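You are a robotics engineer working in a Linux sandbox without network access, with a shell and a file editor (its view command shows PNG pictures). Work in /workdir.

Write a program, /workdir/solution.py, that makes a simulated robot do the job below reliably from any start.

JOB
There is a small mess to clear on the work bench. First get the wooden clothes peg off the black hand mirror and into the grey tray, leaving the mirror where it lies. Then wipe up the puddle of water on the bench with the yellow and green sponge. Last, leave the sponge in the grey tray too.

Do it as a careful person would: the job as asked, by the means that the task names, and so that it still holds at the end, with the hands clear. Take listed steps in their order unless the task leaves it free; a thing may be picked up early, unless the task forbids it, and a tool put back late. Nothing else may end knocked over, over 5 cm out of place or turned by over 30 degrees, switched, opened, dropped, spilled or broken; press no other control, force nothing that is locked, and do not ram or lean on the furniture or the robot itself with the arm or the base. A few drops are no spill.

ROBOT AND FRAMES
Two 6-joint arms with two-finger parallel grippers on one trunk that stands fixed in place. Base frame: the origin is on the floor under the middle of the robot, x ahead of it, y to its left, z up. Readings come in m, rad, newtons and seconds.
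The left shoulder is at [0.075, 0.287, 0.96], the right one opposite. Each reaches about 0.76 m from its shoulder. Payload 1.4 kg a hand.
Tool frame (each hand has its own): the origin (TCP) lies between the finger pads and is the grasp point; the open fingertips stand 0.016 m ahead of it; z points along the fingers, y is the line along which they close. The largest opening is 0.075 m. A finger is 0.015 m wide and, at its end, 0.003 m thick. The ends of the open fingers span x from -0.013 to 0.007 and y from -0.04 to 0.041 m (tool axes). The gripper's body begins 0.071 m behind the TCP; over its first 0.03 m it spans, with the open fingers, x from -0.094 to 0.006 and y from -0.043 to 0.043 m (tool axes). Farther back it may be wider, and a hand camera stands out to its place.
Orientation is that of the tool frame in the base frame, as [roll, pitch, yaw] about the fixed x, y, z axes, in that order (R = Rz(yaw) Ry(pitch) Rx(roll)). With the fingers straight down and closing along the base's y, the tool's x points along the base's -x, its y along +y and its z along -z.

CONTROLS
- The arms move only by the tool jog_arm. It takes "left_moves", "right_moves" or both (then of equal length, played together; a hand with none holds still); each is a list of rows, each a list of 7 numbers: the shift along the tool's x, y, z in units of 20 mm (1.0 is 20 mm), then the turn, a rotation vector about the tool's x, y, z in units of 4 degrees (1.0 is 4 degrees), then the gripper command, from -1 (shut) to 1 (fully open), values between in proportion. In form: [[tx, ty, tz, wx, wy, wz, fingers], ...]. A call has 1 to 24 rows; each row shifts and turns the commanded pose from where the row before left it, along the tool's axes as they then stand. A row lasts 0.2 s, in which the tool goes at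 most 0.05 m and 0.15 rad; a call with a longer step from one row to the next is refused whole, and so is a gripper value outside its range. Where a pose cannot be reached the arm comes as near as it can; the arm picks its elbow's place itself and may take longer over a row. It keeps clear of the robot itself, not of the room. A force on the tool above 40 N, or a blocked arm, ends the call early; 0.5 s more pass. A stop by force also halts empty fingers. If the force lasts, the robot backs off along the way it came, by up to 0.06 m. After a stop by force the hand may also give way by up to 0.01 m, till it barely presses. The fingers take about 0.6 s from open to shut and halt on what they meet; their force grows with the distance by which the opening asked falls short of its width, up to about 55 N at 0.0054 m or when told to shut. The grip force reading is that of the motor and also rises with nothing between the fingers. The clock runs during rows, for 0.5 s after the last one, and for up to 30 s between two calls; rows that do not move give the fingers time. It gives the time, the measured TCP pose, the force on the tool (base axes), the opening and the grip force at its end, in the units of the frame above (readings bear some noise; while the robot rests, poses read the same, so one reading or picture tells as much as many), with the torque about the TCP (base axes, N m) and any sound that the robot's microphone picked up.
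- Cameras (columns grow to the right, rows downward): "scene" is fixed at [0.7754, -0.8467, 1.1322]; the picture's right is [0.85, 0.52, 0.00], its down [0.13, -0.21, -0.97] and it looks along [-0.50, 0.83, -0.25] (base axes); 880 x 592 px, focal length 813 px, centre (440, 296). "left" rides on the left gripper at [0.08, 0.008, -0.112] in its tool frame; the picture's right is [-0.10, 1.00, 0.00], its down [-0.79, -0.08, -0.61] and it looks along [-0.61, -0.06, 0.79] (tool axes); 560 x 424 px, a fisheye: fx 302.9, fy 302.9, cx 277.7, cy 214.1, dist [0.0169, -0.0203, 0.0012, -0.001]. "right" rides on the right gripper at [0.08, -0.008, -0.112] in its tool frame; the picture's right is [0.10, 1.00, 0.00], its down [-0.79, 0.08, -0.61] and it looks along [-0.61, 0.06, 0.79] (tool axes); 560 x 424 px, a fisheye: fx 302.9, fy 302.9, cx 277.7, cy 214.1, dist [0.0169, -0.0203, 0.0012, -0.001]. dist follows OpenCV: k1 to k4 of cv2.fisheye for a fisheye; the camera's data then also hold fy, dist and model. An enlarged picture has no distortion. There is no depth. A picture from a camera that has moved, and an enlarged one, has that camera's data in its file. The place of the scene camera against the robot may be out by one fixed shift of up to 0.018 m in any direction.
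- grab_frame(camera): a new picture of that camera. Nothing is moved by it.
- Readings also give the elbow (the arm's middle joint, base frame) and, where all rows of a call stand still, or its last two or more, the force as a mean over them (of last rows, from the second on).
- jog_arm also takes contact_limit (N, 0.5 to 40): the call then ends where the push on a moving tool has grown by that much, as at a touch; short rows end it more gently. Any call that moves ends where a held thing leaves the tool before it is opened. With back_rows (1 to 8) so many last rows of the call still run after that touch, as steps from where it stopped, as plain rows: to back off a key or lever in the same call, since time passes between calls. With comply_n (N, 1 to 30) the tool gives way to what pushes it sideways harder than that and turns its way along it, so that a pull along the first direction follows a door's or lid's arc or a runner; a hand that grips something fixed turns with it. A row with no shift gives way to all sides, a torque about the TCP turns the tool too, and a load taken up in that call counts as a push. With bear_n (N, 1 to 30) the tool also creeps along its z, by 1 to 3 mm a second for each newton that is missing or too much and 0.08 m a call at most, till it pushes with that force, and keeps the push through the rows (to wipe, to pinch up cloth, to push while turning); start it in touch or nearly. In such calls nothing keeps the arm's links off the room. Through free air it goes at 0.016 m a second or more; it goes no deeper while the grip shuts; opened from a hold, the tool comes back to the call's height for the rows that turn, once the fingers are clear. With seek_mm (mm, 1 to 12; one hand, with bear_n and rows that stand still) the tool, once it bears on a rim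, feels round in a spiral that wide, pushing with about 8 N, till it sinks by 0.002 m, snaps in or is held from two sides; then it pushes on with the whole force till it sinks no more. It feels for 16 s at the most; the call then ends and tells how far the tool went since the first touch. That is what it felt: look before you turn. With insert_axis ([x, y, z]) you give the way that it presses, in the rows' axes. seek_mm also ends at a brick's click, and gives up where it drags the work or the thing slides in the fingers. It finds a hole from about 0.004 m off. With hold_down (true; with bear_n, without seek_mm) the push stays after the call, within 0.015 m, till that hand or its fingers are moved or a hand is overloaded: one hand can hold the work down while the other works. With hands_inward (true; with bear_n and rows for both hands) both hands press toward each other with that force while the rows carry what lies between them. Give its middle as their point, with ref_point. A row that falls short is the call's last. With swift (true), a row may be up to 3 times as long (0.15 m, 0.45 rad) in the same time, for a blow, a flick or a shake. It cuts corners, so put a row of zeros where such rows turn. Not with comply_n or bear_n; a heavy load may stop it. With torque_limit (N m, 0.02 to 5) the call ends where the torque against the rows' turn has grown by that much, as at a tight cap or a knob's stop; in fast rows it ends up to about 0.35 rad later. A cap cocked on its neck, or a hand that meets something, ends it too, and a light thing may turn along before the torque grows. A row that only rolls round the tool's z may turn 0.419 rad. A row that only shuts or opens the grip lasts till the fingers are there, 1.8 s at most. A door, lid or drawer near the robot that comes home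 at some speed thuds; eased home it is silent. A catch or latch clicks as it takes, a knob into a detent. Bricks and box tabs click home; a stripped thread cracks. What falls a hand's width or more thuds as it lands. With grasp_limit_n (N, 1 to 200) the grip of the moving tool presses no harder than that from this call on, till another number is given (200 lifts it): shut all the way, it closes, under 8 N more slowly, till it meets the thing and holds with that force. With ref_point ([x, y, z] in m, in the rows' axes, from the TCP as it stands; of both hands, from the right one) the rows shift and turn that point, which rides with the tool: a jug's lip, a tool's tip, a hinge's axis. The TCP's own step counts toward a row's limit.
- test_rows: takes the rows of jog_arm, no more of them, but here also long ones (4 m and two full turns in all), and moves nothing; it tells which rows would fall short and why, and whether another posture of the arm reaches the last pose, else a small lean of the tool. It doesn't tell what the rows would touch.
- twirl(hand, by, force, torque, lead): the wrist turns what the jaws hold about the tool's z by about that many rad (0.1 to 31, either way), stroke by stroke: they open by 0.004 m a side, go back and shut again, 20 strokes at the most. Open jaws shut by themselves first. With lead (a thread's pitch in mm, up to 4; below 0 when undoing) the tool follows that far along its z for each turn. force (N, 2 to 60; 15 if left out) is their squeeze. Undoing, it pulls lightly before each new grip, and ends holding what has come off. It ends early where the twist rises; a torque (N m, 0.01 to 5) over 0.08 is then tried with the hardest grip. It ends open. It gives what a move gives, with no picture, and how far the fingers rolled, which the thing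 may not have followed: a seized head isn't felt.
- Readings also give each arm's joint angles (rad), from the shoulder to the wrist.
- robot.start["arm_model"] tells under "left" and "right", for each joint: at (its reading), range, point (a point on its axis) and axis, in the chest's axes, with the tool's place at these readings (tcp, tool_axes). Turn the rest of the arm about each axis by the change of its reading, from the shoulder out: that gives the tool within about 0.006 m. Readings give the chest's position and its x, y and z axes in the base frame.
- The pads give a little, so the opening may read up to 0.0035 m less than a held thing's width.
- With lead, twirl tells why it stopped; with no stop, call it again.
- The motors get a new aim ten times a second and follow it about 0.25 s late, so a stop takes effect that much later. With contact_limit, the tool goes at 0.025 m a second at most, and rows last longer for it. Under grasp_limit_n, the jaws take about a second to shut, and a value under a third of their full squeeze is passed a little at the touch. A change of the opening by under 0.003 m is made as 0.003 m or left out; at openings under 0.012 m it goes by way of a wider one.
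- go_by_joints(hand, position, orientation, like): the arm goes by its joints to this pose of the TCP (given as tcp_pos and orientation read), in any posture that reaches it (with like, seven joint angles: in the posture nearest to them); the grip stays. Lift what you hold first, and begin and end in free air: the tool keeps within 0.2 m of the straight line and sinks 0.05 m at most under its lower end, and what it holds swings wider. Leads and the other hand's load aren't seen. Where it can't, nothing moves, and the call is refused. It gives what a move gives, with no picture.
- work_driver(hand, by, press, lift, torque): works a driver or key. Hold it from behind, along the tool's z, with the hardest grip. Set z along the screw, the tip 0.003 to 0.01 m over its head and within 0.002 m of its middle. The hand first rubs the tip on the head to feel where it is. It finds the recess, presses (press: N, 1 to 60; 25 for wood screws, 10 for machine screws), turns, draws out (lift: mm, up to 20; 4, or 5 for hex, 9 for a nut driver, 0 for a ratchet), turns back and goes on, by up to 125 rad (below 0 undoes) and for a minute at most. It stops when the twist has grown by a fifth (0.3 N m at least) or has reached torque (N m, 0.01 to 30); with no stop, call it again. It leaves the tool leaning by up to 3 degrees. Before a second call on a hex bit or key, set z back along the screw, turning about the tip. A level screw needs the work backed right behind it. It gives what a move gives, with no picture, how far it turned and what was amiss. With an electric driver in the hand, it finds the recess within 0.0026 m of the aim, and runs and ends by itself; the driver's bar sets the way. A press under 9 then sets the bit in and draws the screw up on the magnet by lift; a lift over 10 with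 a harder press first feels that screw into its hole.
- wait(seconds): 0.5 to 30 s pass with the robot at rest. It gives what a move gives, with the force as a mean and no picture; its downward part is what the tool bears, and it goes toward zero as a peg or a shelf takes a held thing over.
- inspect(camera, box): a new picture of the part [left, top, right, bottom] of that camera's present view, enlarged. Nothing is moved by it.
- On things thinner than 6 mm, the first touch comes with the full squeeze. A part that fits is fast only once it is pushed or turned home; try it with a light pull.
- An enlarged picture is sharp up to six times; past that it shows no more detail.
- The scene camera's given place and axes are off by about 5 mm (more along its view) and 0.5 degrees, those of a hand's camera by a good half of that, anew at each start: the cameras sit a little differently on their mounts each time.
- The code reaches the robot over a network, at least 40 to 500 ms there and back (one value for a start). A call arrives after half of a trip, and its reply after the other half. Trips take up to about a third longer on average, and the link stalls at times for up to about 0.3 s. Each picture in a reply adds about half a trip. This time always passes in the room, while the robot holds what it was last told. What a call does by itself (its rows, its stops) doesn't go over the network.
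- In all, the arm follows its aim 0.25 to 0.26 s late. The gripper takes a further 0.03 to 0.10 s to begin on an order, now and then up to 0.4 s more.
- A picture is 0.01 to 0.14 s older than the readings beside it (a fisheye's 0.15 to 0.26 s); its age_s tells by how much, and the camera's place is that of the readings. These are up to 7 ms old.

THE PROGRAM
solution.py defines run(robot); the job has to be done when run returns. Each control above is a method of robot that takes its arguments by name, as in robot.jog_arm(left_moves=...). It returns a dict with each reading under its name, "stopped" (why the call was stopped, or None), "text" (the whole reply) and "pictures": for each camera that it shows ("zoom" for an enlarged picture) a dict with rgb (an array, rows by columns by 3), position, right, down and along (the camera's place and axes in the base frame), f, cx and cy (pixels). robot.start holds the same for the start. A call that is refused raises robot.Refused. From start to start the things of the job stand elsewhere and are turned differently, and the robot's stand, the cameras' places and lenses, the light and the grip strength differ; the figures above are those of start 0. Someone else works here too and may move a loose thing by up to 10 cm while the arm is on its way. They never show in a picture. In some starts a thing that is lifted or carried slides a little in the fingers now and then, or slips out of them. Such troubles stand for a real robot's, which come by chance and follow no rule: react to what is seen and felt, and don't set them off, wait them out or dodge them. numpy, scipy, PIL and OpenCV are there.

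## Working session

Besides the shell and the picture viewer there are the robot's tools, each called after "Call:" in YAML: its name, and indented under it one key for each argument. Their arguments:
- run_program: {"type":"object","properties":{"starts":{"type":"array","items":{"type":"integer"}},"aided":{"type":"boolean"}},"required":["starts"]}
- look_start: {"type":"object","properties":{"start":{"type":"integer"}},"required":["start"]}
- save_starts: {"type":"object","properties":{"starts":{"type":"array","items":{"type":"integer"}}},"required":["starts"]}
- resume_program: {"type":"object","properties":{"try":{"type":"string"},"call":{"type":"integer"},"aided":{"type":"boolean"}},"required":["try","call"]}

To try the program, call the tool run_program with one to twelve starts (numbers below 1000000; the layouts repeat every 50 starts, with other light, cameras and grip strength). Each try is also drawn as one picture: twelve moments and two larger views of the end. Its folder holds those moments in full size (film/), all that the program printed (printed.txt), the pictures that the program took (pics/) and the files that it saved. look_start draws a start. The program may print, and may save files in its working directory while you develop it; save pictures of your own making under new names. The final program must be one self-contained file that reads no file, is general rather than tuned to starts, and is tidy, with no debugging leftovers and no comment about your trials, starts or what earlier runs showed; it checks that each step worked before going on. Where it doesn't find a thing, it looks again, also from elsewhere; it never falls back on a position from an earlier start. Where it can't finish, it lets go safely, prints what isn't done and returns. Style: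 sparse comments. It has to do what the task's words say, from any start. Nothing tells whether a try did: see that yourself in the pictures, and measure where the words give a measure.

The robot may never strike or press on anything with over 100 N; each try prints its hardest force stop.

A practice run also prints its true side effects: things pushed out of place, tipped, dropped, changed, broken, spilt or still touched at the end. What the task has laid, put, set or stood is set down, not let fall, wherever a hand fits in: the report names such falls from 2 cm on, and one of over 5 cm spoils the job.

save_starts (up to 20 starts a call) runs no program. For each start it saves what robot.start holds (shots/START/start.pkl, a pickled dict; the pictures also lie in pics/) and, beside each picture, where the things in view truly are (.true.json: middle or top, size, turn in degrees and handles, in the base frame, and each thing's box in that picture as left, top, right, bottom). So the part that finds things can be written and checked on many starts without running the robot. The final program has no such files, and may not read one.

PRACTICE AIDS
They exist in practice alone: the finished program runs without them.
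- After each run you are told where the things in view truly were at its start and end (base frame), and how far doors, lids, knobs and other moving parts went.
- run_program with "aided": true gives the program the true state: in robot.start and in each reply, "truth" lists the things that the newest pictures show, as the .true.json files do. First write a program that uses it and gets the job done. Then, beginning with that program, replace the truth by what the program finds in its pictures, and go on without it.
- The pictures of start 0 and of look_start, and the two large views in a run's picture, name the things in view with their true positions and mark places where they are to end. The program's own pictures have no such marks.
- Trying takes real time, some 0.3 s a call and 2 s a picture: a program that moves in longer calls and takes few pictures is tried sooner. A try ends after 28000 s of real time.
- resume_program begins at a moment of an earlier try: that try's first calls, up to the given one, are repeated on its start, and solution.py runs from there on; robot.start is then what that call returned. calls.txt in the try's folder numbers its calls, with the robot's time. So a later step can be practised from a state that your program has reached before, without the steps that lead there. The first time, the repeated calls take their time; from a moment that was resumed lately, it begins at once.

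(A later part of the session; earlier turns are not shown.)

```bash
cd /workdir && ls . src dev && wc -l src/*.py && cat src/a_geom.py
```

```text
.:
dev
pics
runs
shots
solution.py
src
start0
tmp

dev:
__pycache__
aid.py
core.py
dbg.py
ed.py
gt.py
lib.py
mk.sh
mt.py
off.py
ov.py
plantest.py
plot.py
pt.sh
sheet.py
shots.py
vis.py

src:
a_geom.py
b_see.py
c_map.py
d_plan.py
e_act.py
  203 src/a_geom.py
  382 src/b_see.py
   85 src/c_map.py
  321 src/d_plan.py
  379 src/e_act.py
 1370 total
"""Put the peg into the tray, wipe up the puddle, leave the sponge in the tray.

The arm's readings are only roughly true, so each picture of a hand camera is
matched against the outlines of the things on the bench. That places the things
and corrects the hand's pose together. What one arm can't finish it sets down
on a free spot for a better grip.
"""
from collections import namedtuple
from copy import deepcopy
from itertools import product

import cv2
import numpy as np
from scipy.ndimage import map_coordinates
from scipy.spatial import cKDTree
from scipy.spatial.transform import Rotation, Slerp

BENCH = 0.80
OPEN = 0.075
UP = np.array([0.0, 0.0, 1.0])
SIGN = {"left": 1, "right": -1}
OTHER = {"left": "right", "right": "left"}
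WORK_AREA = ((0.26, 0.76), (-0.46, 0.50))
rad = np.radians


class Trouble(Exception):
    """A step didn't work; the bench has to be looked at again."""


# ---------------------------------------------------------------- geometry

def vec(*parts):
    return np.stack(np.broadcast_arrays(*parts), -1)


def dot(a, b):
    return (a * b).sum(-1)


def norm(a):
    return np.sqrt(dot(a, a))


def ramp(value, zero, one):
    return np.clip((value - zero) / (one - zero), 0, 1)


def wrap(angle, period=2 * np.pi):
    return (angle + period / 2) % period - period / 2


def grid(*axes):
    return vec(*np.meshgrid(*axes, indexing="ij")).reshape(-1, len(axes))


def turned(rotvec):
    return Rotation.from_rotvec(rotvec).as_matrix()


def turn_of(matrix):
    return Rotation.from_matrix(matrix).as_rotvec()


def flat(angle):
    return vec(np.cos(angle), np.sin(angle), 0.0)


def mix(a, b, angle):
    return np.cos(angle)[..., None] * a + np.sin(angle)[..., None] * b


def attitude(yaw, pitch, roll=0.0):
    """Tool axes: the camera looks along yaw, the fingers lean ahead and to the left."""
    yaw, pitch, roll = np.broadcast_arrays(yaw, pitch, roll)
    ahead, left = flat(yaw), flat(yaw + np.pi / 2)
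    down = mix(-UP, ahead, pitch)
    return vec(-mix(ahead, UP, pitch), mix(left, -down, roll), mix(down, left, roll))


def to_world(pose, points):
    """Points (k, 2) of a thing at poses (..., 3) of x, y, yaw."""
    x, y, yaw = (pose[..., i, None] for i in range(3))
    c, s = np.cos(yaw), np.sin(yaw)
    return vec(x + c * points[:, 0] - s * points[:, 1], y + s * points[:, 0] + c * points[:, 1])


def to_local(pose, points):
    dx, dy = points[..., 0] - pose[0], points[..., 1] - pose[1]
    c, s = np.cos(pose[2]), np.sin(pose[2])
    return vec(c * dx + s * dy, c * dy - s * dx)


def at_height(points, z):
    return vec(points[..., 0], points[..., 1], z)


class Slab:
    """A rounded rectangle with a height, in the frame of its thing."""

    def __init__(self, length, width, radius, height, shift=0.0):
        self.length, self.width, self.radius, self.height = length, width, radius, height
        self.middle = np.array([shift, 0.0])
        self.core = np.array([length, width]) / 2 - radius

    def distance(self, local):
        d = np.abs(local - self.middle) - self.core
        return norm(np.maximum(d, 0)) + np.minimum(d.max(-1), 0) - self.radius

    def outline(self, step):
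        """Evenly spaced points with their outward normals."""
        quarter = np.repeat(np.arange(5), 7)[:29]
        angle = (quarter + np.tile(np.linspace(0, 1, 7), 5)[:29]) * np.pi / 2
        corner = np.sign(flat((quarter + 0.5) * np.pi / 2)[:, :2]) * self.core
        points = self.middle + corner + self.radius * flat(angle)[:, :2]
        run = np.r_[0, np.cumsum(norm(np.diff(points, axis=0)))]
        count = 2 * int(run[-1] / step / 2)
        at = (np.arange(count) + 0.5) * run[-1] / count
        return (vec(*(np.interp(at, run, c) for c in points.T)),
                flat(np.interp(at, run, angle))[:, :2])


TRAY = Slab(0.252, 0.202, 0.025, 0.016)
TRAY_FLOOR, TRAY_WALL = 0.004, 0.014
DISC = Slab(0.115, 0.115, 0.0575, 0.012, 0.06)
HANDLE = Slab(0.125, 0.024, 0.012, 0.012, -0.055)
SPONGE = Slab(0.093, 0.063, 0.008, 0.032)
PEG = Slab(0.071, 0.014, 0.002, 0.010)
SLABS = {"tray": [TRAY], "mirror": [DISC, HANDLE], "sponge": [SPONGE], "peg": [PEG]}
BOTTLE = ((0.025, 0.0, 0.165), (0.040, 0.155, 0.210))  # radius, foot, top


# ---------------------------------------------------------------- arm model

UPPER, FORE, KINK, WRIST = 0.264, np.hypot(0.245, 0.06), np.arctan2(0.06, 0.245), 0.074
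TOOL = np.array([0.044, 0.0, 0.1664])
LIMITS = np.array([[-2.58, 3.0], [-1.535, 2.059], [0.035, 3.054],
                   [-1.535, 1.535], [0.035, 3.106], [-2.059, 2.059]])
FULL_STRETCH = 0.509
Posture = namedtuple("Posture", "joints stretch shoulder elbow wrist motor")


def arm_base(side):
    return np.array([0.06, 0.3 * SIGN[side], 0.96])


def posture(side, p, R):
    sign, x, z = SIGN[side], R[..., 0], R[..., 2]
    hub = p - R @ TOOL
    offset = hub - arm_base(side)
    swing = np.arctan2(offset[..., 1], offset[..., 0])
    out = flat(swing)
    dip = np.arctan2(dot(z, out), z[..., 2]) % (2 * np.pi)
    shoulder = arm_base(side) + 0.02 * out
    wrist = hub - WRIST * mix(UP, out, dip)
    r, h = dot(wrist - shoulder, out), (wrist - shoulder)[..., 2]
    stretch = np.hypot(r, h)
    bend = np.arccos(np.clip((stretch ** 2 - UPPER ** 2 - FORE ** 2) / (2 * UPPER * FORE), -1, 1))
    lift = np.arctan2(r, h) - np.arctan2(FORE * np.sin(bend), UPPER + FORE * np.cos(bend))
    hinge = mix(out, -UP, dip)
    tilt = np.arcsin(np.clip(dot(z, flat(swing + np.pi / 2)), -1, 1))
    roll = np.arctan2(dot(np.cross(hinge, x), z), dot(hinge, x))
    joints = vec(-sign * swing, lift, bend + KINK, dip - lift - bend - KINK,
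                 np.pi / 2 + sign * tilt, -sign * roll)
    return Posture(joints, stretch, shoulder, shoulder + UPPER * mix(UP, out, lift),
                   wrist, hub - 0.06 * hinge)


def tool_pose(side, joints):
    sign = SIGN[side]
    swing, lift, bend, nod, tilt, roll = np.moveaxis(joints, -1, 0)
    out, dip = flat(-sign * swing), lift + bend + nod
    hub = (arm_base(side) + 0.02 * out + UPPER * mix(UP, out, lift)
           + FORE * mix(UP, out, lift + bend - KINK) + WRIST * mix(UP, out, dip))
    z = mix(mix(UP, out, dip), np.cross(UP, out), sign * (tilt - np.pi / 2))
    hinge = mix(out, -UP, dip)
    x = mix(hinge, np.cross(z, hinge), -sign * roll)
    R = vec(x, np.cross(z, x), z)
    return hub + R @ TOOL, R


def hand_balls(gap):
    """Spheres (x, y, z, radius) in the tool frame; the first two are the fingertips."""
    g = gap / 2
    pairs = [(-0.002, g + 0.003, 0.010, 0.006), (-0.008, g + 0.008, -0.025, 0.017),
             (-0.015, g + 0.018, -0.062, 0.026), (-0.068, g + 0.018, -0.068, 0.026),
             (-0.015, 0.025, -0.090, 0.028), (-0.072, 0.025, -0.090, 0.028)]
    single = [(-0.044, 0, -0.125, 0.036), (-0.044, 0, -0.166, 0.038),
              (0.030, 0, -0.135, 0.016), (0.084, 0, -0.118, 0.020)]
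    return np.array([(x, s * y, z, r) for x, y, z, r in pairs for s in (1, -1)] + single)


def arm_balls(p, R, arm, gap):
    """Centres (..., k, 3) and radii (k) of spheres round the hand and the arm."""
    hand = hand_balls(gap)
    links = [arm.motor, arm.wrist]
    links += [arm.wrist + t * (arm.elbow - arm.wrist) for t in (0.2, 0.4, 0.6, 0.8, 1.0)]
    links += [arm.elbow + t * (arm.shoulder - arm.elbow) for t in (0.25, 0.5)]
    centres = p[..., None, :] + hand[:, :3] @ np.swapaxes(R, -1, -2)
    return (np.concatenate([centres, np.stack(links, -2)], -2),
            np.r_[hand[:, 3], np.full(len(links), 0.04)])
```

```bash
cd /workdir && cat src/b_see.py
```

```text
# ---------------------------------------------------------------- pictures

DARK, LIGHT, SLATE, GREEN, YELLOW, TAN = range(6)
FINGERTIPS = np.array([[0.0046, -0.039, 0.0145], [0.0046, 0.039, 0.0145]])


class View:
    """A picture of a hand camera, with a map for each colour that matters."""

    def __init__(self, picture, hand):
        self.side, self.p, self.R = hand.side, hand.p, hand.R
        self.rgb = np.asarray(picture["rgb"], np.float32)
        self.f, self.centre = picture["f"], np.array([picture["cx"], picture["cy"]])
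        self.lens = picture.get("dist") if picture.get("model") == "fisheye" else None
        u, _, vt = np.linalg.svd(vec(picture["right"], picture["down"], picture["along"]))
        self.axes = hand.R.T @ u @ vt
        self.mount = hand.R.T @ (np.array(picture["position"]) - hand.p) + hand.mount_error
        self.hidden = np.zeros(self.rgb.shape[:2], np.uint8)
        self.camera = self.camera_for(np.zeros(6))

    def camera_for(self, fix):
        R = turned(fix[3:]) @ self.R
        return self.p + fix[:3] + R @ self.mount, R @ self.axes

    def pixels(self, points, camera=None):
        place, axes = camera or self.camera
        x = (points - place) @ axes
        off = np.hypot(x[..., 0], x[..., 1]) + 1e-12
        angle = np.minimum(np.arctan2(off, x[..., 2]), 1.45)
        if self.lens is None:
            radius = np.tan(angle)
        else:
            radius = angle * np.polyval(np.r_[self.lens[::-1], 1], angle * angle)
        return self.centre + x[..., :2] * (self.f * radius / off)[..., None]

    def sample(self, image, points):
        """The image's values at points in the room; NaN where they can't be seen."""
        u, v = np.moveaxis(self.pixels(points).astype(int), -1, 0)
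        h, w = self.hidden.shape
        u, v = np.clip(u, 0, w - 1), np.clip(v, 0, h - 1)
        return np.where(self.hidden[v, u], np.nan, image[v, u])

    def cover(self, mask, points, margin=0, camera=None):
        hull = cv2.convexHull(np.round(self.pixels(points, camera) - 0.5).astype(np.int32))
        cv2.fillConvexPoly(mask, hull, 1)
        if margin:
            cv2.polylines(mask, [hull], True, 1, 2 * margin)

    def hide_balls(self, centres, radii):
        place, axes = self.camera
        for centre, radius in zip(centres, radii):
            ray = centre - place
            if ray @ axes[:, 2] > 0.2 * norm(ray):
                across = np.linalg.svd(ray[None])[2][1:]
                self.cover(self.hidden, centre + radius * mix(*across, np.arange(12) * np.pi / 6))

    def hide_gripper(self, gap):
        camera, g = (self.mount, self.axes), gap / 2
        for s in (1, -1):
            corners = [(0.005, g, 0.016), (0.005, g + 0.004, 0.016), (-0.013, g, 0.016),
                       (0.004, g, -0.071), (0.004, g + 0.038, -0.068), (-0.09, g, -0.071)]
            self.cover(self.hidden, np.array(corners) * (1, s, 1), 5, camera)
        self.cover(self.hidden, grid([-0.094, 0.006], [-0.06, 0, 0.06], [-0.12, -0.071]), 5, camera)
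        h, w = self.hidden.shape
        cv2.rectangle(self.hidden, (0, 0), (w - 1, h - 1), 1, 4)
        if self.lens is not None:
            rows, columns = np.indices((h, w))
            self.hidden[np.hypot(columns - self.centre[0], rows - self.centre[1]) > 1.03 * self.f] = 1

    def bench_colour(self):
        points = at_height(grid(np.arange(0.4, 0.7, 0.005), np.arange(-0.35, 0.3, 0.005)), BENCH)
        colours = vec(*(self.sample(self.rgb[..., i], points) for i in range(3)))
        light = colours.mean(1)
        low, high = np.nanpercentile(light, [50, 90])
        return colours[(light >= low) & (light <= high)].mean(0)

    def tints(self, blur):
        """Brightness, red against green and blue against red, all relative to the bench."""
        rgb = cv2.GaussianBlur(self.rgb, (0, 0), blur) / self.white
        red, green, blue = np.moveaxis(np.log(rgb + 0.04), -1, 0)
        return rgb.mean(-1), red - green, blue - red

    def develop(self, white):
        self.white = np.float32(white)
        light, warm, cool = self.tints(1.0)
        dark = -np.log(light + 0.04) / 0.7 * ramp(warm, -0.45, -0.2)
        slate = ramp(cool, 0.02, 0.07) * ramp(light, 0.85, 0.65) * ramp(warm, -0.2, -0.1)
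        lit = ramp(light, 0.06, 0.12)
        green = ramp(warm, -0.08, -0.2) * ramp(warm, -0.95, -0.75) * ramp(cool + warm, 0.05, -0.05)
        woody = ramp(warm + 0.26 * cool, -0.03, 0.02)
        brown = ramp(warm, 0.4, 0.3) * ramp(warm, 0.0, 0.05) * lit
        self.maps = np.array([dark, -1.5 * dark, (slate + dark) / 2, green,
                              brown * ramp(cool, -0.25, -0.5) * (1 - woody),
                              brown * ramp(cool, -0.15, -0.28) * woody])
        r, g, b = np.moveaxis(cv2.GaussianBlur(self.rgb, (0, 0), 0.7) / self.white, -1, 0)
        self.linear = np.array([-g, g, -g, g - r, r - b, r - b])


def mount_error(views):
    """How far the camera sits off its stated place, from where it shows the open fingertips."""
    view = views[-1]
    grey = np.max([v.rgb.mean(2) for v in views], 0)
    expected = view.pixels(FINGERTIPS, (view.mount, view.axes))
    found = []
    for u, v in expected.astype(int) - 18:
        patch = cv2.resize(grey[v:v + 44, u:u + 36], None, fx=4, fy=4, interpolation=cv2.INTER_CUBIC)
        finger, behind = np.percentile(patch[-24:], 10), np.percentile(patch[:100], 30)
        _, labels = cv2.connectedComponents(np.uint8(patch < finger + 0.4 * (behind - finger)))
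        rows, columns = np.nonzero(labels == 1 + np.bincount(labels[-1], minlength=2)[1:].argmax())
        if behind < 1.5 * finger or not len(rows) or not 0 < rows.min() < 140:
            return None
        tip = columns[rows == rows.min() + 12]
        if np.ptp(tip) > 56:
            return None
        found.append((u + (tip.mean() + 0.5) / 4, v + rows.min() / 4))
    slopes = vec(*((view.pixels(FINGERTIPS, (view.mount + 1e-3 * d, view.axes)) - expected).ravel()
                   for d in np.eye(3)))
    miss = (np.array(found) - expected).ravel()
    return 1e-3 * np.linalg.solve(slopes.T @ slopes + 0.1 * np.eye(3), slopes.T @ miss)


# ---------------------------------------------------------------- finding things

# An edge lies at height `far` where it faces away from the camera, else at `near`.
Edges = namedtuple("Edges", "points normals far near colour")
Marks = namedtuple("Marks", "name index z at across pixel visible")
Model = namedtuple("Model", "edges band period slack step")


def edges_of(*rings):
    parts = [(p[keep], n[keep], *(np.full(keep.sum(), v) for v in (far, near, colour)))
             for (p, n), far, near, colour, (start, end) in rings
             for keep in [(p[:, 0] > start) & (p[:, 0] < end)]]
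    return Edges(*(np.concatenate(column) for column in zip(*parts)))


WHOLE = (-1, 1)
FRONT = vec(0.0, np.linspace(-0.45, 0.2, 27)), np.tile([-1.0, 0.0], (27, 1))
MODELS = {
    "front": Model(edges_of((FRONT, -0.003, -0.003, LIGHT, WHOLE)), 0.010, 2 * np.pi, 0.004, 0.006),
    "tray": Model(edges_of((TRAY.outline(0.016), 0.016, 0.006, SLATE, WHOLE)),
                  0.013, np.pi, 0.002, 0.010),
    "mirror": Model(edges_of((DISC.outline(0.009), 0.010, 0.002, DARK, (0.012, 1)),
                             (HANDLE.outline(0.009), 0.0075, 0.002, DARK, (-1, -0.045))),
                    0.007, 2 * np.pi, 0.001, 0.007),
    "sponge": Model(edges_of((SPONGE.outline(0.008), 0.032, 0.026, GREEN, WHOLE),
                             (SPONGE.outline(0.008), np.nan, 0.0015, YELLOW, WHOLE)),
                    0.008, np.pi, 0.0007, 0.007),
    "peg": Model(edges_of((PEG.outline(0.005), 0.010, 0.001, TAN, WHOLE)), 0.005, np.pi, 0.001, 0.004),
}
LOOSE = ("sponge", "peg")
SLOTS = {"left": slice(0, 6), "right": slice(6, 12),
         **{name: slice(12 + 3 * i, 15 + 3 * i) for i, name in enumerate(MODELS)}}


class World:
    """Poses of the things and errors of both hands' readings, with their joint uncertainty."""

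    def __init__(self):
        self.state = np.zeros(12 + 3 * len(MODELS))
        self.cov = np.diag(np.r_[([0.01] * 3 + [0.06] * 3) * 2, [0.1] * 3 * len(MODELS)] ** 2)
        self.known = set()
        self.bottle_spot = None
        self.water = np.zeros((0, 2))
        self.clutter = np.zeros((0, 2))
        self.sponge_spot = None

    def __getitem__(self, name):
        return self.state[SLOTS[name]].copy()

    @property
    def bottle(self):
        return to_world(self["tray"], self.bottle_spot[None])[0]

    def true(self, side, p, R):
        return p + self[side][:3], turned(self[side][3:]) @ R

    def reading(self, side, p, R):
        return p - self[side][:3], turned(-self[side][3:]) @ R

    def loosen(self, name, shift, turn):
        index = np.arange(len(self.state))[SLOTS[name]]
        self.cov[index, index] += np.repeat([shift, turn], (3, 3) if name in SIGN else (2, 1)) ** 2

    def set(self, name, pose):
        self.state[SLOTS[name]] = pose
        self.cov[SLOTS[name]] = 0
        self.cov[:, SLOTS[name]] = 0
        self.loosen(name, 0.05, 0.3)
        self.known.add(name)

    def pin(self, name):
        """Tie the map to one thing, so that later pictures correct the hands instead."""
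        slot = SLOTS[name]
        self.cov -= self.cov[:, slot] @ np.linalg.solve(self.cov[slot, slot], self.cov[slot])
        self.loosen(name, 0.0005, 0.004)

    def in_tray(self, name):
        outline = to_world(self[name], SLABS[name][0].outline(0.012)[0])
        return self.distance("tray", outline).max() < -0.005

    def distance(self, name, points):
        local = to_local(self[name], points)
        return np.min([slab.distance(local) for slab in SLABS[name]], 0)

    def floor(self, name, poses):
        """The height of what the thing rests on."""
        z = np.full(poses.shape[:-1], BENCH)
        if name in LOOSE and "tray" in self.known:
            z = np.where(self.distance("tray", poses) < -TRAY_WALL, BENCH + TRAY_FLOOR, z)
        if name == "peg" and "mirror" in self.known:
            z = np.where(self.distance("mirror", poses) < 0.004, BENCH + DISC.height, z)
        return z

    def corners(self, name, pose=None, floor=None):
        """Points round each solid part of a thing."""
        pose = self[name] if pose is None else pose
        floor = self.floor(name, pose) if floor is None else floor
        rings = [(to_world(pose, slab.outline(0.012)[0]), slab.height) for slab in SLABS[name]]
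        return [np.vstack([at_height(ring, floor), at_height(ring, floor + h)]) for ring, h in rings]

    def bottle_balls(self):
        heights = np.arange(0.02, 0.2, 0.017)
        return vec(*self.bottle, BENCH + heights), np.where(heights > 0.16, 0.042, 0.028)

    def edge_points(self, view, name, poses):
        """Outline points in the room and their normals; NaN heights where no edge shows."""
        edges = MODELS[name].edges
        points = to_world(poses, edges.points)
        normals = to_world(poses * (0, 0, 1), edges.normals)
        facing = dot(view.camera[0][:2] - points, normals)
        z = np.where(facing > 0, edges.near, edges.far)
        z[(edges.colour == YELLOW) & (facing < 0.03)] = np.nan
        if name == "peg" and "mirror" in self.known:
            mirrored = DISC.distance(to_local(self["mirror"], points)) < 0
            z[mirrored & (facing > 0.02)] = np.nan
        return at_height(points, z + self.floor(name, poses)[..., None]), at_height(normals, 0.0)

    def match(self, view, name, poses):
        """The best of these poses, how well its outline shows, and how much of it is in view."""
        model = MODELS[name]
        points, normals = self.edge_points(view, name, poses)
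        real = np.isfinite(points[..., 2])
        points = np.nan_to_num(points)
        score, count = np.zeros(len(poses)), np.zeros(len(poses))
        weakest = np.ones(len(poses))
        for colour in np.unique(model.edges.colour):
            k = model.edges.colour == colour
            step = model.band * normals[:, k]
            contrast = (view.sample(view.maps[colour], points[:, k] - step)
                        - view.sample(view.maps[colour], points[:, k] + step))
            usable = real[:, k] & np.isfinite(contrast)
            hits = np.where(usable, np.clip(contrast / 0.7, -0.3, 1), 0).sum(1)
            weakest = np.minimum(weakest, (hits + 2) / (usable.sum(1) + 2))
            score, count = score + hits, count + usable.sum(1)
        share = count / real.sum(1).clip(1)
        quality = np.minimum(score / (count + 3), 1.6 * weakest)
        best = np.argmax(quality * (0.6 + 0.4 * share))
        return poses[best], quality[best], share[best]

    def match_near(self, view, name, pose, reach):
        step = MODELS[name].step
        shifts = np.arange(-reach, reach + 1e-6, step / 1.5)
        along = [0.0] if name == "front" else shifts
        return self.match(view, name, pose + grid(shifts, along, rad([-8, -4, 0, 4, 8])))

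    def match_anywhere(self, view, name):
        model = MODELS[name]
        if name == "front":
            return self.match(view, name, grid(np.arange(0.2, 0.5, 0.005), [0], rad(np.arange(-12, 13, 2))))
        spots = grid(*(np.arange(*span, model.step) for span in WORK_AREA))
        top, colour = model.edges.far[0], model.edges.colour[0]
        z = self.floor(name, spots) + top
        offsets = [(0, 0), (0, 3), (3, 0), (0, -3), (-3, 0)] if name in ("tray", "mirror") else [(0, 0)]
        shade = [view.sample(view.maps[colour], at_height(spots + model.band * np.array(o), z))
                 for o in offsets]
        spots = spots[(np.array(shade) > 0.5).sum(0) >= (4 if name == "tray" else 1)]
        poses = [vec(*spots.T, yaw) for yaw in np.arange(0, model.period, rad(10)) if len(spots)]
        tries = sorted((self.match(view, name, p) for p in poses), key=lambda t: -t[1] * (0.6 + 0.4 * t[2]))
        return self.match_near(view, name, tries[0][0], model.step) if tries else (None, 0, 0)

    def edge_marks(self, view, name, pose, reach):
        """Where the outline's points show in the picture, searched across the outline."""
        edges = MODELS[name].edges
        points, normals = self.edge_points(view, name, pose)
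        index = np.flatnonzero(np.isfinite(points[:, 2]))
        index = index[np.isfinite(view.sample(view.hidden, points[index]))]
        points, normals = points[index], normals[index]
        at = view.pixels(points)
        along = view.pixels(points + 1e-3 * np.cross(UP, normals)) - at
        across = vec(-along[:, 1], along[:, 0]) / norm(along)[:, None].clip(1e-9)
        across *= np.sign(dot(view.pixels(points + 1e-3 * normals) - at, across))[:, None]
        pixel = norm(points - view.camera[0]) / view.f
        steps = np.arange(-30, 30.1, 0.5)
        u, v = np.moveaxis(at[:, None] + steps[:, None] * across[:, None] - 0.5, -1, 0)
        where = [np.broadcast_to(edges.colour[index, None], u.shape), v, u]
        soft, sharp = (map_coordinates(m, where, order=1, mode="nearest") for m in (view.maps, view.linear))
        soft[map_coordinates(view.hidden, [v, u], order=0, cval=1) > 0] = np.nan
        drop = np.nan_to_num(soft[:, :-10] + soft[:, 2:-8] - soft[:, 8:-2] - soft[:, 10:]) / 2
        off = steps[5:-5] / np.clip(reach / pixel, 2.5, 24)[:, None]
        pick = np.where(np.abs(off) <= 1, drop * (1 - 0.4 * off ** 2), 0).argmax(1)
        rows = np.arange(len(index))[:, None]
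        window = pick[:, None] + np.arange(11)
        slope = np.maximum(-np.diff(sharp[rows, window]), 0) ** 3 + 1e-12
        shift = dot(slope, steps[window[:, 1:]] - 0.25) / slope.sum(1)
        good = drop[rows[:, 0], pick] > 0.28
        return Marks(name, index[good], points[good, 2], (at + shift[:, None] * across)[good],
                     across[good], pixel[good], np.isfinite(soft[:, 55:66]).all(1).sum())

    def adjust(self, view, marks, state, reach):
        """Weigh the marks against what was known before."""
        def misses(x):
            points = np.vstack([at_height(to_world(x[SLOTS[name]], MODELS[name].edges.points[index]), z)
                                for name, index, z, *_ in marks])
            return dot(view.pixels(points, view.camera_for(x[SLOTS[view.side]])) - at, across) * pixel

        at, across, pixel = map(np.concatenate, zip(*((m.at, m.across, m.pixel) for m in marks)))
        sigma = pixel + np.concatenate([np.full(len(m.index), MODELS[m.name].slack) for m in marks])
        prior = np.linalg.inv(self.cov)
        for scale in (2 * reach, reach / 2, reach / 4):
            miss = misses(state)
            slopes = vec(*((misses(state + 1e-5 * d) - miss) / 1e-5 for d in np.eye(len(state))))
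            weight = 1 / (sigma ** 2 * (1 + (miss / np.maximum(scale, 0.6 * sigma)) ** 2))
            total = prior + slopes.T * weight @ slopes
            state = state - np.linalg.solve(total, prior @ (state - self.state) + slopes.T @ (weight * miss))
        close = np.split(np.abs(misses(state)) < sigma, np.cumsum([len(m.index) for m in marks]))
        return state, total, {m.name: c.sum() / (m.visible + 3) for m, c in zip(marks, close)}

    def fitted(self, view, rough, found=None):
        """A copy that has taken in the outlines near these rough poses, and how well each fits."""
        world = deepcopy(self)
        if found:
            world.set(found, rough[found])
        state, total, fits = world.state, np.linalg.inv(world.cov), {}
        for reach in (0.014, 0.012, 0.008, 0.005, 0.003) if rough else ():
            marks = [world.edge_marks(view, name, pose, reach) for name, pose in rough.items()]
            state, total, fits = world.adjust(view, marks, state, reach)
            view.camera = view.camera_for(state[SLOTS[view.side]])
            rough = {name: state[SLOTS[name]] for name in rough}
        world.state, world.cov = state, np.linalg.inv(total)
        view.camera = view.camera_for(world[view.side])
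        return world, fits

    def observe(self, view, held):
        """Take in a picture; gives the names of the things that it shows."""
        for name in self.known - {"front"}:
            self.loosen(name, *((0.006, 0.08) if name in LOOSE else (0.0005, 0.004)))
        reach = np.clip(3 * np.sqrt(self.cov.diagonal()[SLOTS[view.side]][:2].max()), 0.02, 0.04)
        rough, in_view, before = {}, set(), set(self.known)
        for name in (name for name in MODELS if name not in held):
            if name in self.known:
                pose, quality, share = self.match_near(view, name, self[name], reach)
                if self.match(view, name, self[name][None])[2] > 0.5:
                    in_view.add(name)
            else:
                pose, quality, share = self.match_anywhere(view, name)
                if quality < 0.5 or share < 0.5:
                    continue
                self.set(name, pose)
            if quality > 0.35 and share > 0.15:
                rough[name] = pose
        world, fits = self.fitted(view, rough)
        while fits and min(fits.values()) < 0.55:
            view.camera = view.camera_for(self[view.side])
            del rough[min(fits, key=fits.get)]
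            world, fits = self.fitted(view, rough)
        for name in SLABS:
            if name in held or fits.get(name, 0) > 0.7 or name not in in_view | set(LOOSE):
                continue
            pose, quality, share = world.match_anywhere(view, name)
            if quality > 0.5 and share > 0.5:
                pose[2] = self[name][2] + wrap(pose[2] - self[name][2], MODELS[name].period)
                other, again = self.fitted(view, {**{n: world[n] for n in fits}, name: pose}, name)
                if again[name] > max(0.7, fits.get(name, 0) + 0.1):
                    self.set(name, pose)
                    world, fits = other, again
                view.camera = view.camera_for(world[view.side])
        self.state, self.cov, self.known = world.state, world.cov, before | set(fits)
        view.fits = fits
        return set(fits)
```

```bash
cd /workdir && cat src/c_map.py src/d_plan.py
```

```text
def find_bottle(world, views):
    """Where the spray bottle stands in the tray: busy from every side, with a white head."""
    spots = grid(np.arange(-0.12, 0.12, 0.004), np.arange(-0.096, 0.096, 0.004))
    spots = spots[TRAY.distance(spots) < -0.03]
    scores = []
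    for view, tray in views:
        light, warm, cool = view.tints(0.8)
        shade = np.log(light + 0.04)
        busy = np.hypot(*np.gradient(shade)) + np.maximum(-warm - 0.04, 0).clip(0, 0.08)
        busy = ramp(cv2.GaussianBlur(busy, (0, 0), 2.0), 0.015, 0.05)
        white = ramp(cool, 0.01, 0.045) * ramp(warm, -0.08, -0.04) * ramp(light, 0.4, 0.6)
        feet = to_world(tray, spots)[:, None]
        ray = feet - view.camera[0][:2]
        side = vec(-ray[..., 1], ray[..., 0]) / norm(ray)[..., None]
        parts = []
        for image, widths, heights in ((busy, (-0.018, 0, 0.018), np.arange(0.006, 0.1, 0.012)),
                                       (white, (-0.007, 0, 0.007), np.arange(0.16, 0.205, 0.008))):
            across, z = grid(widths, heights).T
            values = view.sample(image, at_height(feet + across[:, None] * side, BENCH + z))
            parts.append(np.nan_to_num(values, nan=0.4).mean(1))
        scores.append(parts[0] + 0.5 * parts[1])
    score = np.mean(scores, 0)
    best = score > score.max() - 0.04
    return spots[best].mean(0), score.max() - np.median(score)


CELL = 0.002
CELLS = grid(*(np.arange(*span, CELL) for span in WORK_AREA))
CELL_ROWS = len(np.arange(*WORK_AREA[0], CELL))


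def bare_bench(world, view, held):
    """A picture mask of what isn't covered by one of the known things."""
    mask = view.hidden.copy()
    for name in set(SLABS) & world.known - set(held):
        for part in world.corners(name):
            margin = 0.003 * view.f / norm(part.mean(0) - view.camera[0])
            view.cover(mask, part, int(2.5 + margin))
    return mask == 0


def tint_map(world, view, held, blur):
    """Brightness and tints of each bare cell of the bench; NaN where it can't be seen."""
    bare = bare_bench(world, view, held)
    points = at_height(CELLS, BENCH)
    maps = np.array([view.sample(np.where(bare, image, np.nan), points) for image in view.tints(blur)])
    maps[:, to_local(world["front"], CELLS)[:, 0] < 0.01] = np.nan
    return maps


def wetness(maps):
    """Near 1 on water, which takes a little red out of the bench's colour in light and shade alike."""
    light, warm, cool = maps
    return ramp(warm, -0.008, -0.03) * ramp(warm, -0.1, -0.07) * ramp(cool, -0.03, 0.0) * ramp(light, 0.2, 0.3)


def patches(mask, least_area):
    """The cells of each connected patch, largest first."""
    mask = cv2.morphologyEx(np.uint8(mask).reshape(CELL_ROWS, -1), cv2.MORPH_OPEN, np.ones((2, 2)))
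    count, labels = cv2.connectedComponents(mask)
    found = [CELLS[labels.ravel() == i] for i in range(1, count)]
    return sorted((p for p in found if len(p) * CELL ** 2 > least_area), key=len, reverse=True)


def find_puddle(world, maps):
    """Cells that look wet in at least two views and dry in hardly any."""
    wet = np.array([wetness(m) for m in maps])
    count = np.isfinite(wet).sum(0)
    mask = (np.nansum(wet, 0) > 0.5 * count) & ((wet > 0.4).sum(0) >= np.minimum(count, 2).clip(1))
    found = patches(mask & (CELLS[:, 1] < world["tray"][1]), 0.4e-4)
    if not found or len(found[0]) * CELL ** 2 < 5e-4:
        return CELLS[:0]
    return np.vstack([p for p in found if norm(p.mean(0) - found[0].mean(0)) < 0.07])


def water_left(maps, area, spill, before):
    """The wet cells of this area, and the share of the spill's place that was in view."""
    wet = wetness(maps)
    inside = cKDTree(area).query(CELLS, distance_upper_bound=CELL)[0] < CELL / 2
    index = cKDTree(CELLS)
    unseen = before[np.isnan(wet[index.query(before)[1]])]
    left = np.vstack([unseen, *patches(inside & (wet > 0.6), 0.25e-4)])
    return left, np.isfinite(wet[index.query(spill)[1]]).mean()


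# ---------------------------------------------------------------- planning

# tip: fingertips above the thing's underside; depth: place of contact beyond the TCP.
Hold = namedtuple("Hold", "opening tip depth force gaps pitches backs easy_pitch")
HOLDS = {
    "peg": Hold(0.036, 0.003, 0.013, 15, (0.006, 0.019), (-10, 0, 10, 18, 26, 34, 42), (0.0,), 12),
    "sponge": Hold(OPEN, 0.010, 0.0, 10, (0.015, 0.068), (-10, 0, 10, 20, 28, 35, 42, 48), (0.0, 0.018), 22),
}
Grip = namedtuple("Grip", "name side pitch back")
IMPOSSIBLE = 100
RELAY = 4
CARRY = 0.042
HEADINGS = rad(np.arange(-180, 180, 15))


def grip_pose(grip, poses, floor, roll=0.0):
    """The tool's pose when it grips a thing that lies at these poses."""
    hold, width = HOLDS[grip.name], SLABS[grip.name][0].width
    height = (hold.tip + 0.016 * np.cos(grip.pitch) + 0.006 * np.abs(np.sin(grip.pitch))
              + 0.4 * width * np.abs(np.sin(roll)))
    back = grip.back + hold.depth * np.sin(grip.pitch)
    p = at_height(poses, floor + height) - back * flat(poses[..., 2])
    return p, attitude(poses[..., 2], grip.pitch, roll)


def load_points(grip):
    """The underside of the held thing, in the tool frame."""
    p, R = grip_pose(grip, np.zeros(3), 0.0)
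    slab = SLABS[grip.name][0]
    return (at_height(slab.outline(slab.width / 2)[0], 0.0) - p) @ R


def outward(side, p):
    offset = (p - arm_base(side)) * (1, 1, 0)
    return offset / norm(offset)[..., None]


def raised(side, p, rise):
    """Higher up, and nearer the shoulder to stay within reach."""
    return p + rise * (UP - 0.4 * outward(side, p))


def entry(grip, p, R):
    """Where the open fingers stand just above the thing, in line with its length."""
    rise = SLABS[grip.name][0].height - HOLDS[grip.name].tip + 0.009
    along = np.cross(R[..., 1], UP)
    return p + rise * (UP - 0.7 * along * dot(along, outward(grip.side, p))[..., None])


def bottle_gap(world, centres, radii):
    off, z = norm(centres[..., :2] - world.bottle), centres[..., 2] - BENCH
    gaps = [np.hypot(np.maximum(off - r, 0), np.maximum(np.maximum(foot - z, z - top), 0))
            + 0.3 * np.minimum(off - r, 0) * (z < top) for r, foot, top in BOTTLE]
    return (np.minimum(*gaps) - radii).min(-1)


def low_gaps(world, centres, radii, skip):
    """How far each sphere stays from the flat things on the bench."""
    gaps = np.full(centres.shape[:-1], 1.0)
    low = centres[..., 2] - radii < BENCH + 0.07
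    points, nearest = centres[low], gaps[low]
    for name in set(SLABS) & world.known - set(skip):
        across = world.distance(name, points)
        if name == "tray":
            across = np.abs(across + TRAY_WALL / 2) - TRAY_WALL / 2
        top = world.floor(name, world[name]) + SLABS[name][0].height
        nearest = np.minimum(nearest, np.maximum(across, points[:, 2] - top))
    gaps[low] = nearest
    return gaps - radii


def beyond(amount):
    """A cost that marks a limit as broken and keeps growing past it."""
    return np.where(amount > 0, IMPOSSIBLE * (1 + 50 * amount), 0)


def arm_strain(world, side, p, R):
    arm = posture(side, *world.reading(side, p, R))
    slack = np.minimum(arm.joints - LIMITS[:, 0], LIMITS[:, 1] - arm.joints).min(-1)
    return (3 * ramp(arm.stretch, 0.485, FULL_STRETCH) ** 2 + beyond(arm.stretch - FULL_STRETCH)
            + 2 * ramp(slack, 0.25, 0.04) ** 2 + beyond((0.04 - slack) / 10))


def room_strain(world, side, p, R, gap, skip):
    centres, radii = arm_balls(p, R, posture(side, p, R), gap)
    gaps = low_gaps(world, centres, radii, skip)
    tips = gaps[..., :2].min(-1)
    rest = np.minimum(gaps, centres[..., 2] - radii - BENCH - TRAY_FLOOR)[..., 2:].min(-1)
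    cost = (2 * ramp(tips, 0.012, 0) ** 2 + 15 * ramp(tips, -0.001, -0.01)
            + 3 * ramp(rest, 0.018, 0) ** 2 + beyond(-rest))
    if world.bottle_spot is not None:
        tall = bottle_gap(world, centres, radii)
        cost = cost + 8 * ramp(tall, 0.055, 0.012) ** 2 + beyond(0.012 - tall)
    return cost


def strain(world, grip, R, *places):
    """The cost of the worst of these tool positions."""
    cost = np.max([arm_strain(world, grip.side, p, R) for p in places], 0)
    ok = cost < IMPOSSIBLE
    if ok.any():
        cost[ok] += np.max([room_strain(world, grip.side, p[ok], R[ok], HOLDS[grip.name].opening,
                                        [grip.name]) for p in places], 0)
    return cost


def rest_strain(world, grip, poses):
    p, R = grip_pose(grip, poses, world.floor(grip.name, poses))
    return strain(world, grip, R, p, raised(grip.side, p, CARRY + 0.01))


def grip_cost(grip):
    lean = np.degrees(grip.pitch) - HOLDS[grip.name].easy_pitch
    return (lean / (12 if lean > 0 else 25)) ** 2 + 60 * grip.back


def pick_options(world, grip):
    """The cheapest way to take the thing where it lies: cost, its pose by heading, roll."""
    turn, roll = grid([0, np.pi], rad([-16, -12, -8, -4, 0, 4, 8, 12, 16])).T
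    poses = world[grip.name] + vec(0.0, 0.0, turn)
    p, R = grip_pose(grip, poses, world.floor(grip.name, poses), roll)
    above = entry(grip, p, R)
    cost = strain(world, grip, R, p, above, raised(grip.side, above, 0.03)) + (roll / rad(6)) ** 2
    best = cost.argmin()
    return cost[best], poses[best], roll[best]


def free_room(world, points, names):
    """How near these outlines (..., k, 2) come to the named things and the bottle."""
    gaps = [world.distance(name, points) for name in names if name in world.known]
    return np.min(gaps + [norm(points - world.bottle) - BOTTLE[0][0]], 0).min(-1)


def tray_spots(world, name):
    local = grid(np.arange(-0.1, 0.101, 0.0125), np.arange(-0.075, 0.076, 0.0125))
    places = to_world(world["tray"], local)
    poses = np.vstack([vec(*places.T, world["tray"][2] + h) for h in HEADINGS])
    points = to_world(poses, SLABS[name][0].outline(0.02)[0])
    wall = -world.distance("tray", points).max(-1) - TRAY_WALL
    others = set(LOOSE) - {name}
    room = free_room(world, points, others)
    for other in others & world.known:
        room = np.minimum(room, norm(poses[:, :2] - world[other][:2]) - 0.035)
    cost = (3 * ramp(wall, 0.02, 0.002) ** 2 + 3 * ramp(room, 0.03, 0.008) ** 2
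            + 3 * ramp(to_local(world["front"], poses)[:, 0], 0.08, 0.02)
            + 4 * norm(poses[:, :2] - world["tray"][:2]))
    if name == "peg" and world.sponge_spot is not None:
        kept = SPONGE.distance(to_local(world.sponge_spot, points)).min(-1)
        cost += 4 * ramp(kept, 0.035, 0.012) ** 2 + 30 * ramp(kept, 0.012, -0.03)
    keep = (wall > 0.002) & (room > 0.008) & (norm(poses[:, :2] - world.bottle) > 0.04)
    return poses[keep], cost[keep]


def marks_cost(marks, name, poses):
    """The cost of laying the thing on or near these marked points of the bench."""
    if not len(marks):
        return np.zeros(len(poses))
    points = to_world(poses, np.vstack([SLABS[name][0].outline(0.02)[0], [0, 0]]))
    room = cKDTree(marks).query(points, distance_upper_bound=0.04)[0].min(-1)
    return 3 * ramp(room, 0.03, 0.01) ** 2 + IMPOSSIBLE * (room < 0.01)


def bench_spots(world, name):
    places = grid(world["front"][0] + np.arange(0.04, 0.29, 0.015),
                  np.arange(world["mirror"][1] - 0.15, world["tray"][1], 0.02))
    poses = np.vstack([vec(*places.T, h) for h in HEADINGS])
    points = to_world(poses, SLABS[name][0].outline(0.02)[0])
    room = np.minimum(free_room(world, points, set(SLABS) - {name}),
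                      to_local(world["front"], points)[..., 0].min(-1) - 0.012)
    cost = 4 * ramp(room, 0.035, 0.012) ** 2 + marks_cost(world.clutter, name, poses)
    keep = (room > 0.012) & (cost < IMPOSSIBLE)
    return poses[keep], cost[keep]


def strokes(water, heading, course):
    """Corners of a path for the sponge's middle, from beside the water to and fro across it."""
    frame = np.array([0.0, 0.0, heading + course])
    local = to_local(frame, water)
    half = np.array([SPONGE.length, SPONGE.width - 0.01]) / 2
    half = half[::-1] if abs(np.sin(course)) > 0.5 else half
    low, high = local.min(0) - 0.012 + half, local.max(0) + 0.012 - half
    middle, spread = (low + high) / 2, np.maximum((high - low) / 2, (0.018, 0.004))
    lanes = np.linspace(-1, 1, int(np.ceil(2 * spread[1] / half[1])) + 1)
    path = [(-1, lanes[0])]
    for i, lane in enumerate([*lanes, 0]):
        path += [(path[-1][0], lane), ((-1) ** i, lane)]
    path = middle + spread * np.array(path[1:])
    path[0, 0] = min(path[0, 0], local[:, 0].min() - half[0] + 0.012)
    return vec(*to_world(frame, path).T, heading)


def wipe_options(world):
    """Paths that cover the water, their costs, and key poses along each."""
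    paths = [strokes(world.water, h, c) for h in HEADINGS for c in rad([0, 90, 180, 270])]
    at = np.arange(0, max(map(len, paths)) - 0.9, 0.5)
    keys = np.array([vec(*(np.interp(at, np.arange(len(path)), c) for c in path.T)) for path in paths])
    points = to_world(keys, SPONGE.outline(0.012)[0])
    room = free_room(world, points, ("tray", "mirror", "peg")).min(-1)
    front = to_local(world["front"], points)[..., 0].min((1, 2))
    cost = 5 * ramp(room, 0.025, 0.003) ** 2 + 20 * ramp(room, 0.003, -0.012) + 2 * ramp(front, 0.01, -0.03)
    return paths, cost + beyond(-0.012 - room), keys


def best_wipe(world, grip, options):
    paths, cost, keys = options
    cost = cost + rest_strain(world, grip, keys).max(1)
    return cost.min(), paths[cost.argmin()]


def detour(world, side, a, b):
    """The cost of carrying a thing from a to b if the arm has to swing past the bottle."""
    base = arm_base(side)[:2]
    ray = world.bottle - base
    frame = np.r_[base, np.arctan2(ray[1], ray[0])]
    a, b = to_local(frame, a), to_local(frame, b)
    reach = np.maximum(norm(a), norm(b)) - norm(ray)
    return 9 * (a[..., 1] * b[..., 1] < 0) * ramp(reach, -0.09, -0.03)


def best_spot(world, grip, spots, source):
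    poses, cost = spots
    if not len(poses):
        return IMPOSSIBLE, None
    cost = cost + rest_strain(world, grip, poses) + detour(world, grip.side, source, poses)
    return cost.min(), poses[cost.argmin()]


# With `wipe`, the water comes before the spot. A spot that isn't `final` lies on the bench.
Plan = namedtuple("Plan", "cost grip wipe spot final")


def plan(world, name, relays, held=None):
    """The best grip and what to do with it, looking ahead to one change of grip."""
    hold, relay = HOLDS[name], RELAY * (1 + relays)
    grips = [Grip(name, side, rad(pitch), back) for side, pitch, back in product(SIGN, hold.pitches, hold.backs)]
    first = {held: 0} if held else {g: pick_options(world, g)[0] + grip_cost(g) for g in grips}
    first = {g: cost for g, cost in first.items() if cost < IMPOSSIBLE}
    wet = name == "sponge" and len(world.water) > 0
    source = world.water.mean(0) if wet else world[name]
    spots, wipes = tray_spots(world, name), wet and wipe_options(world)
    stow = {g: best_spot(world, g, spots, source) for g in grips}
    wipe = {g: best_wipe(world, g, wipes)[0] + grip_cost(g) / 2 if wet else 0 for g in grips}
    plans = [Plan(cost + wipe[g] + stow[g][0], g, wet, stow[g][1], True) for g, cost in first.items()]
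    second = {g: stow[g][0] + grip_cost(g) for g in grips if stow[g][0] < IMPOSSIBLE}
    if first and second and min(p.cost for p in plans) > min(first.values()) + min(second.values()) + relay:
        poses, room = bench_spots(world, name)
        table = {g: rest_strain(world, g, poses) for g in {*first, *second}}
        regrip = {g: second[g] + np.minimum(table[g], rest_strain(world, g, poses + (0, 0, np.pi)))
                  for g in second}
        for wipe_first in {False, wet} if len(poses) else ():
            onward = np.min([cost + (0 if wipe_first else wipe[g]) for g, cost in regrip.items()], 0)
            onward += room + (2 if wipe_first else marks_cost(world.water, name, poses))
            for g, cost in first.items():
                total = cost + relay + table[g] + onward + detour(world, g.side, world[name], poses)
                plans.append(Plan(total.min() + wipe_first * wipe[g], g, wipe_first, poses[total.argmin()], False))
    return min((p for p in plans if p.cost < IMPOSSIBLE), key=lambda p: p.cost, default=None)


def sponge_spot(world):
    """Where the sponge will go in the tray, so that the peg can leave it room."""
    world = deepcopy(world)
    for relays in range(3):
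        best = plan(world, "sponge", relays)
        if best is None or best.final:
            return best and best.spot
        world.set("sponge", best.spot)
        if best.wipe:
            world.water = world.water[:0]


def route(world, side, start, goal, gap, grip, other):
    """Tool poses from start to goal, bent round what is in the way. A load stays low over the bench."""
    t = np.linspace(0, 1, 25)
    first, last = (posture(side, *world.reading(side, *pose)).joints for pose in (start, goal))
    p0, R0 = world.true(side, *tool_pose(side, first + t[:, None] * (last - first)))
    p0 += np.outer(1 - t, start[0] - p0[0]) + np.outer(t, goal[0] - p0[-1])
    p0[:, 2] = start[0][2] + t * (goal[0][2] - start[0][2])
    bumps = vec(np.sin(np.pi * t).clip(0) ** 0.7, np.sin(2 * np.pi * t))
    skip = [grip.name] if grip else []
    load = load_points(grip) if grip else None

    def bent(bends):
        change = bumps @ bends
        swing = turned(change[..., 3].reshape(-1, 1) * UP).reshape(*change.shape[:2], 3, 3)
        nod = turned(change[..., 4].reshape(-1, 1) * (0, 1, 0)).reshape(swing.shape)
        return p0 + change[..., :3], swing @ R0 @ nod

    def costs(p, R):
        cost = arm_strain(world, side, p, R) + room_strain(world, side, p, R, gap, skip)
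        centres, radii = arm_balls(p, R, posture(side, p, R), gap)
        apart = (norm(centres[..., ::2, None, :] - other[0]) - radii[::2, None] - other[1]).min((-1, -2))
        cost += 5 * ramp(apart, 0.07, 0.01) ** 2 + beyond(0.01 - apart) + 20 * ramp(p[..., 0], 0.26, 0.2)
        if grip:
            centres = p[..., None, :] + load @ np.swapaxes(R, -1, -2)
            radii = np.zeros(len(load))
            tall = bottle_gap(world, centres, radii)
            cost += 8 * ramp(tall, 0.045, 0.008) ** 2 + beyond(0.008 - tall)
            cost += 12 * np.maximum(centres[..., 2].min(-1) - BENCH - CARRY, 0)
            inside = np.maximum(to_local(world["front"], p)[..., 0], -world.distance("tray", p))
            cost += 15 * ramp(inside, 0.05, -0.03)
        else:
            centres, radii = centres[..., :2, :], radii[:2]
        low = np.minimum(low_gaps(world, centres, radii, skip), centres[..., 2] - BENCH - 0.01).min(-1)
        return cost + 6 * ramp(low, 0.022 if grip else 0.04, 0.004) ** 2 + beyond(0.002 - low)

    random = np.random.default_rng(0)
    best, spread = np.zeros((2, 5)), np.outer([1, 0.5], [0.07, 0.07, 0.07, 0.35, 0.15])
    for shrink in (1, 1, 0.6, 0.6, 0.35, 0.35, 0.2, 0.2, 0.1, 0.1):
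        bends = best + shrink * spread * random.normal(size=(60, 2, 5)) * (random.random((60, 2, 5)) < 0.5)
        bends[0] = best
        p, R = bent(bends)
        cost = costs(p, R)
        total = (2 * cost.mean(1) + 0.3 * cost[:, 3:-3].max(1) + 3 * norm(np.diff(p, axis=1)).sum(1)
                 + 0.8 * (bends[..., 3:] ** 2).sum((1, 2)))
        k = total.argmin()
        best = bends[k]
    if cost[k].max() > max(IMPOSSIBLE, cost[k, 0] + 10, cost[k, -1] + 10):
        raise Trouble("no clear way for the arm")
    return list(zip(p[k], R[k]))[1:-1] + [goal]
```

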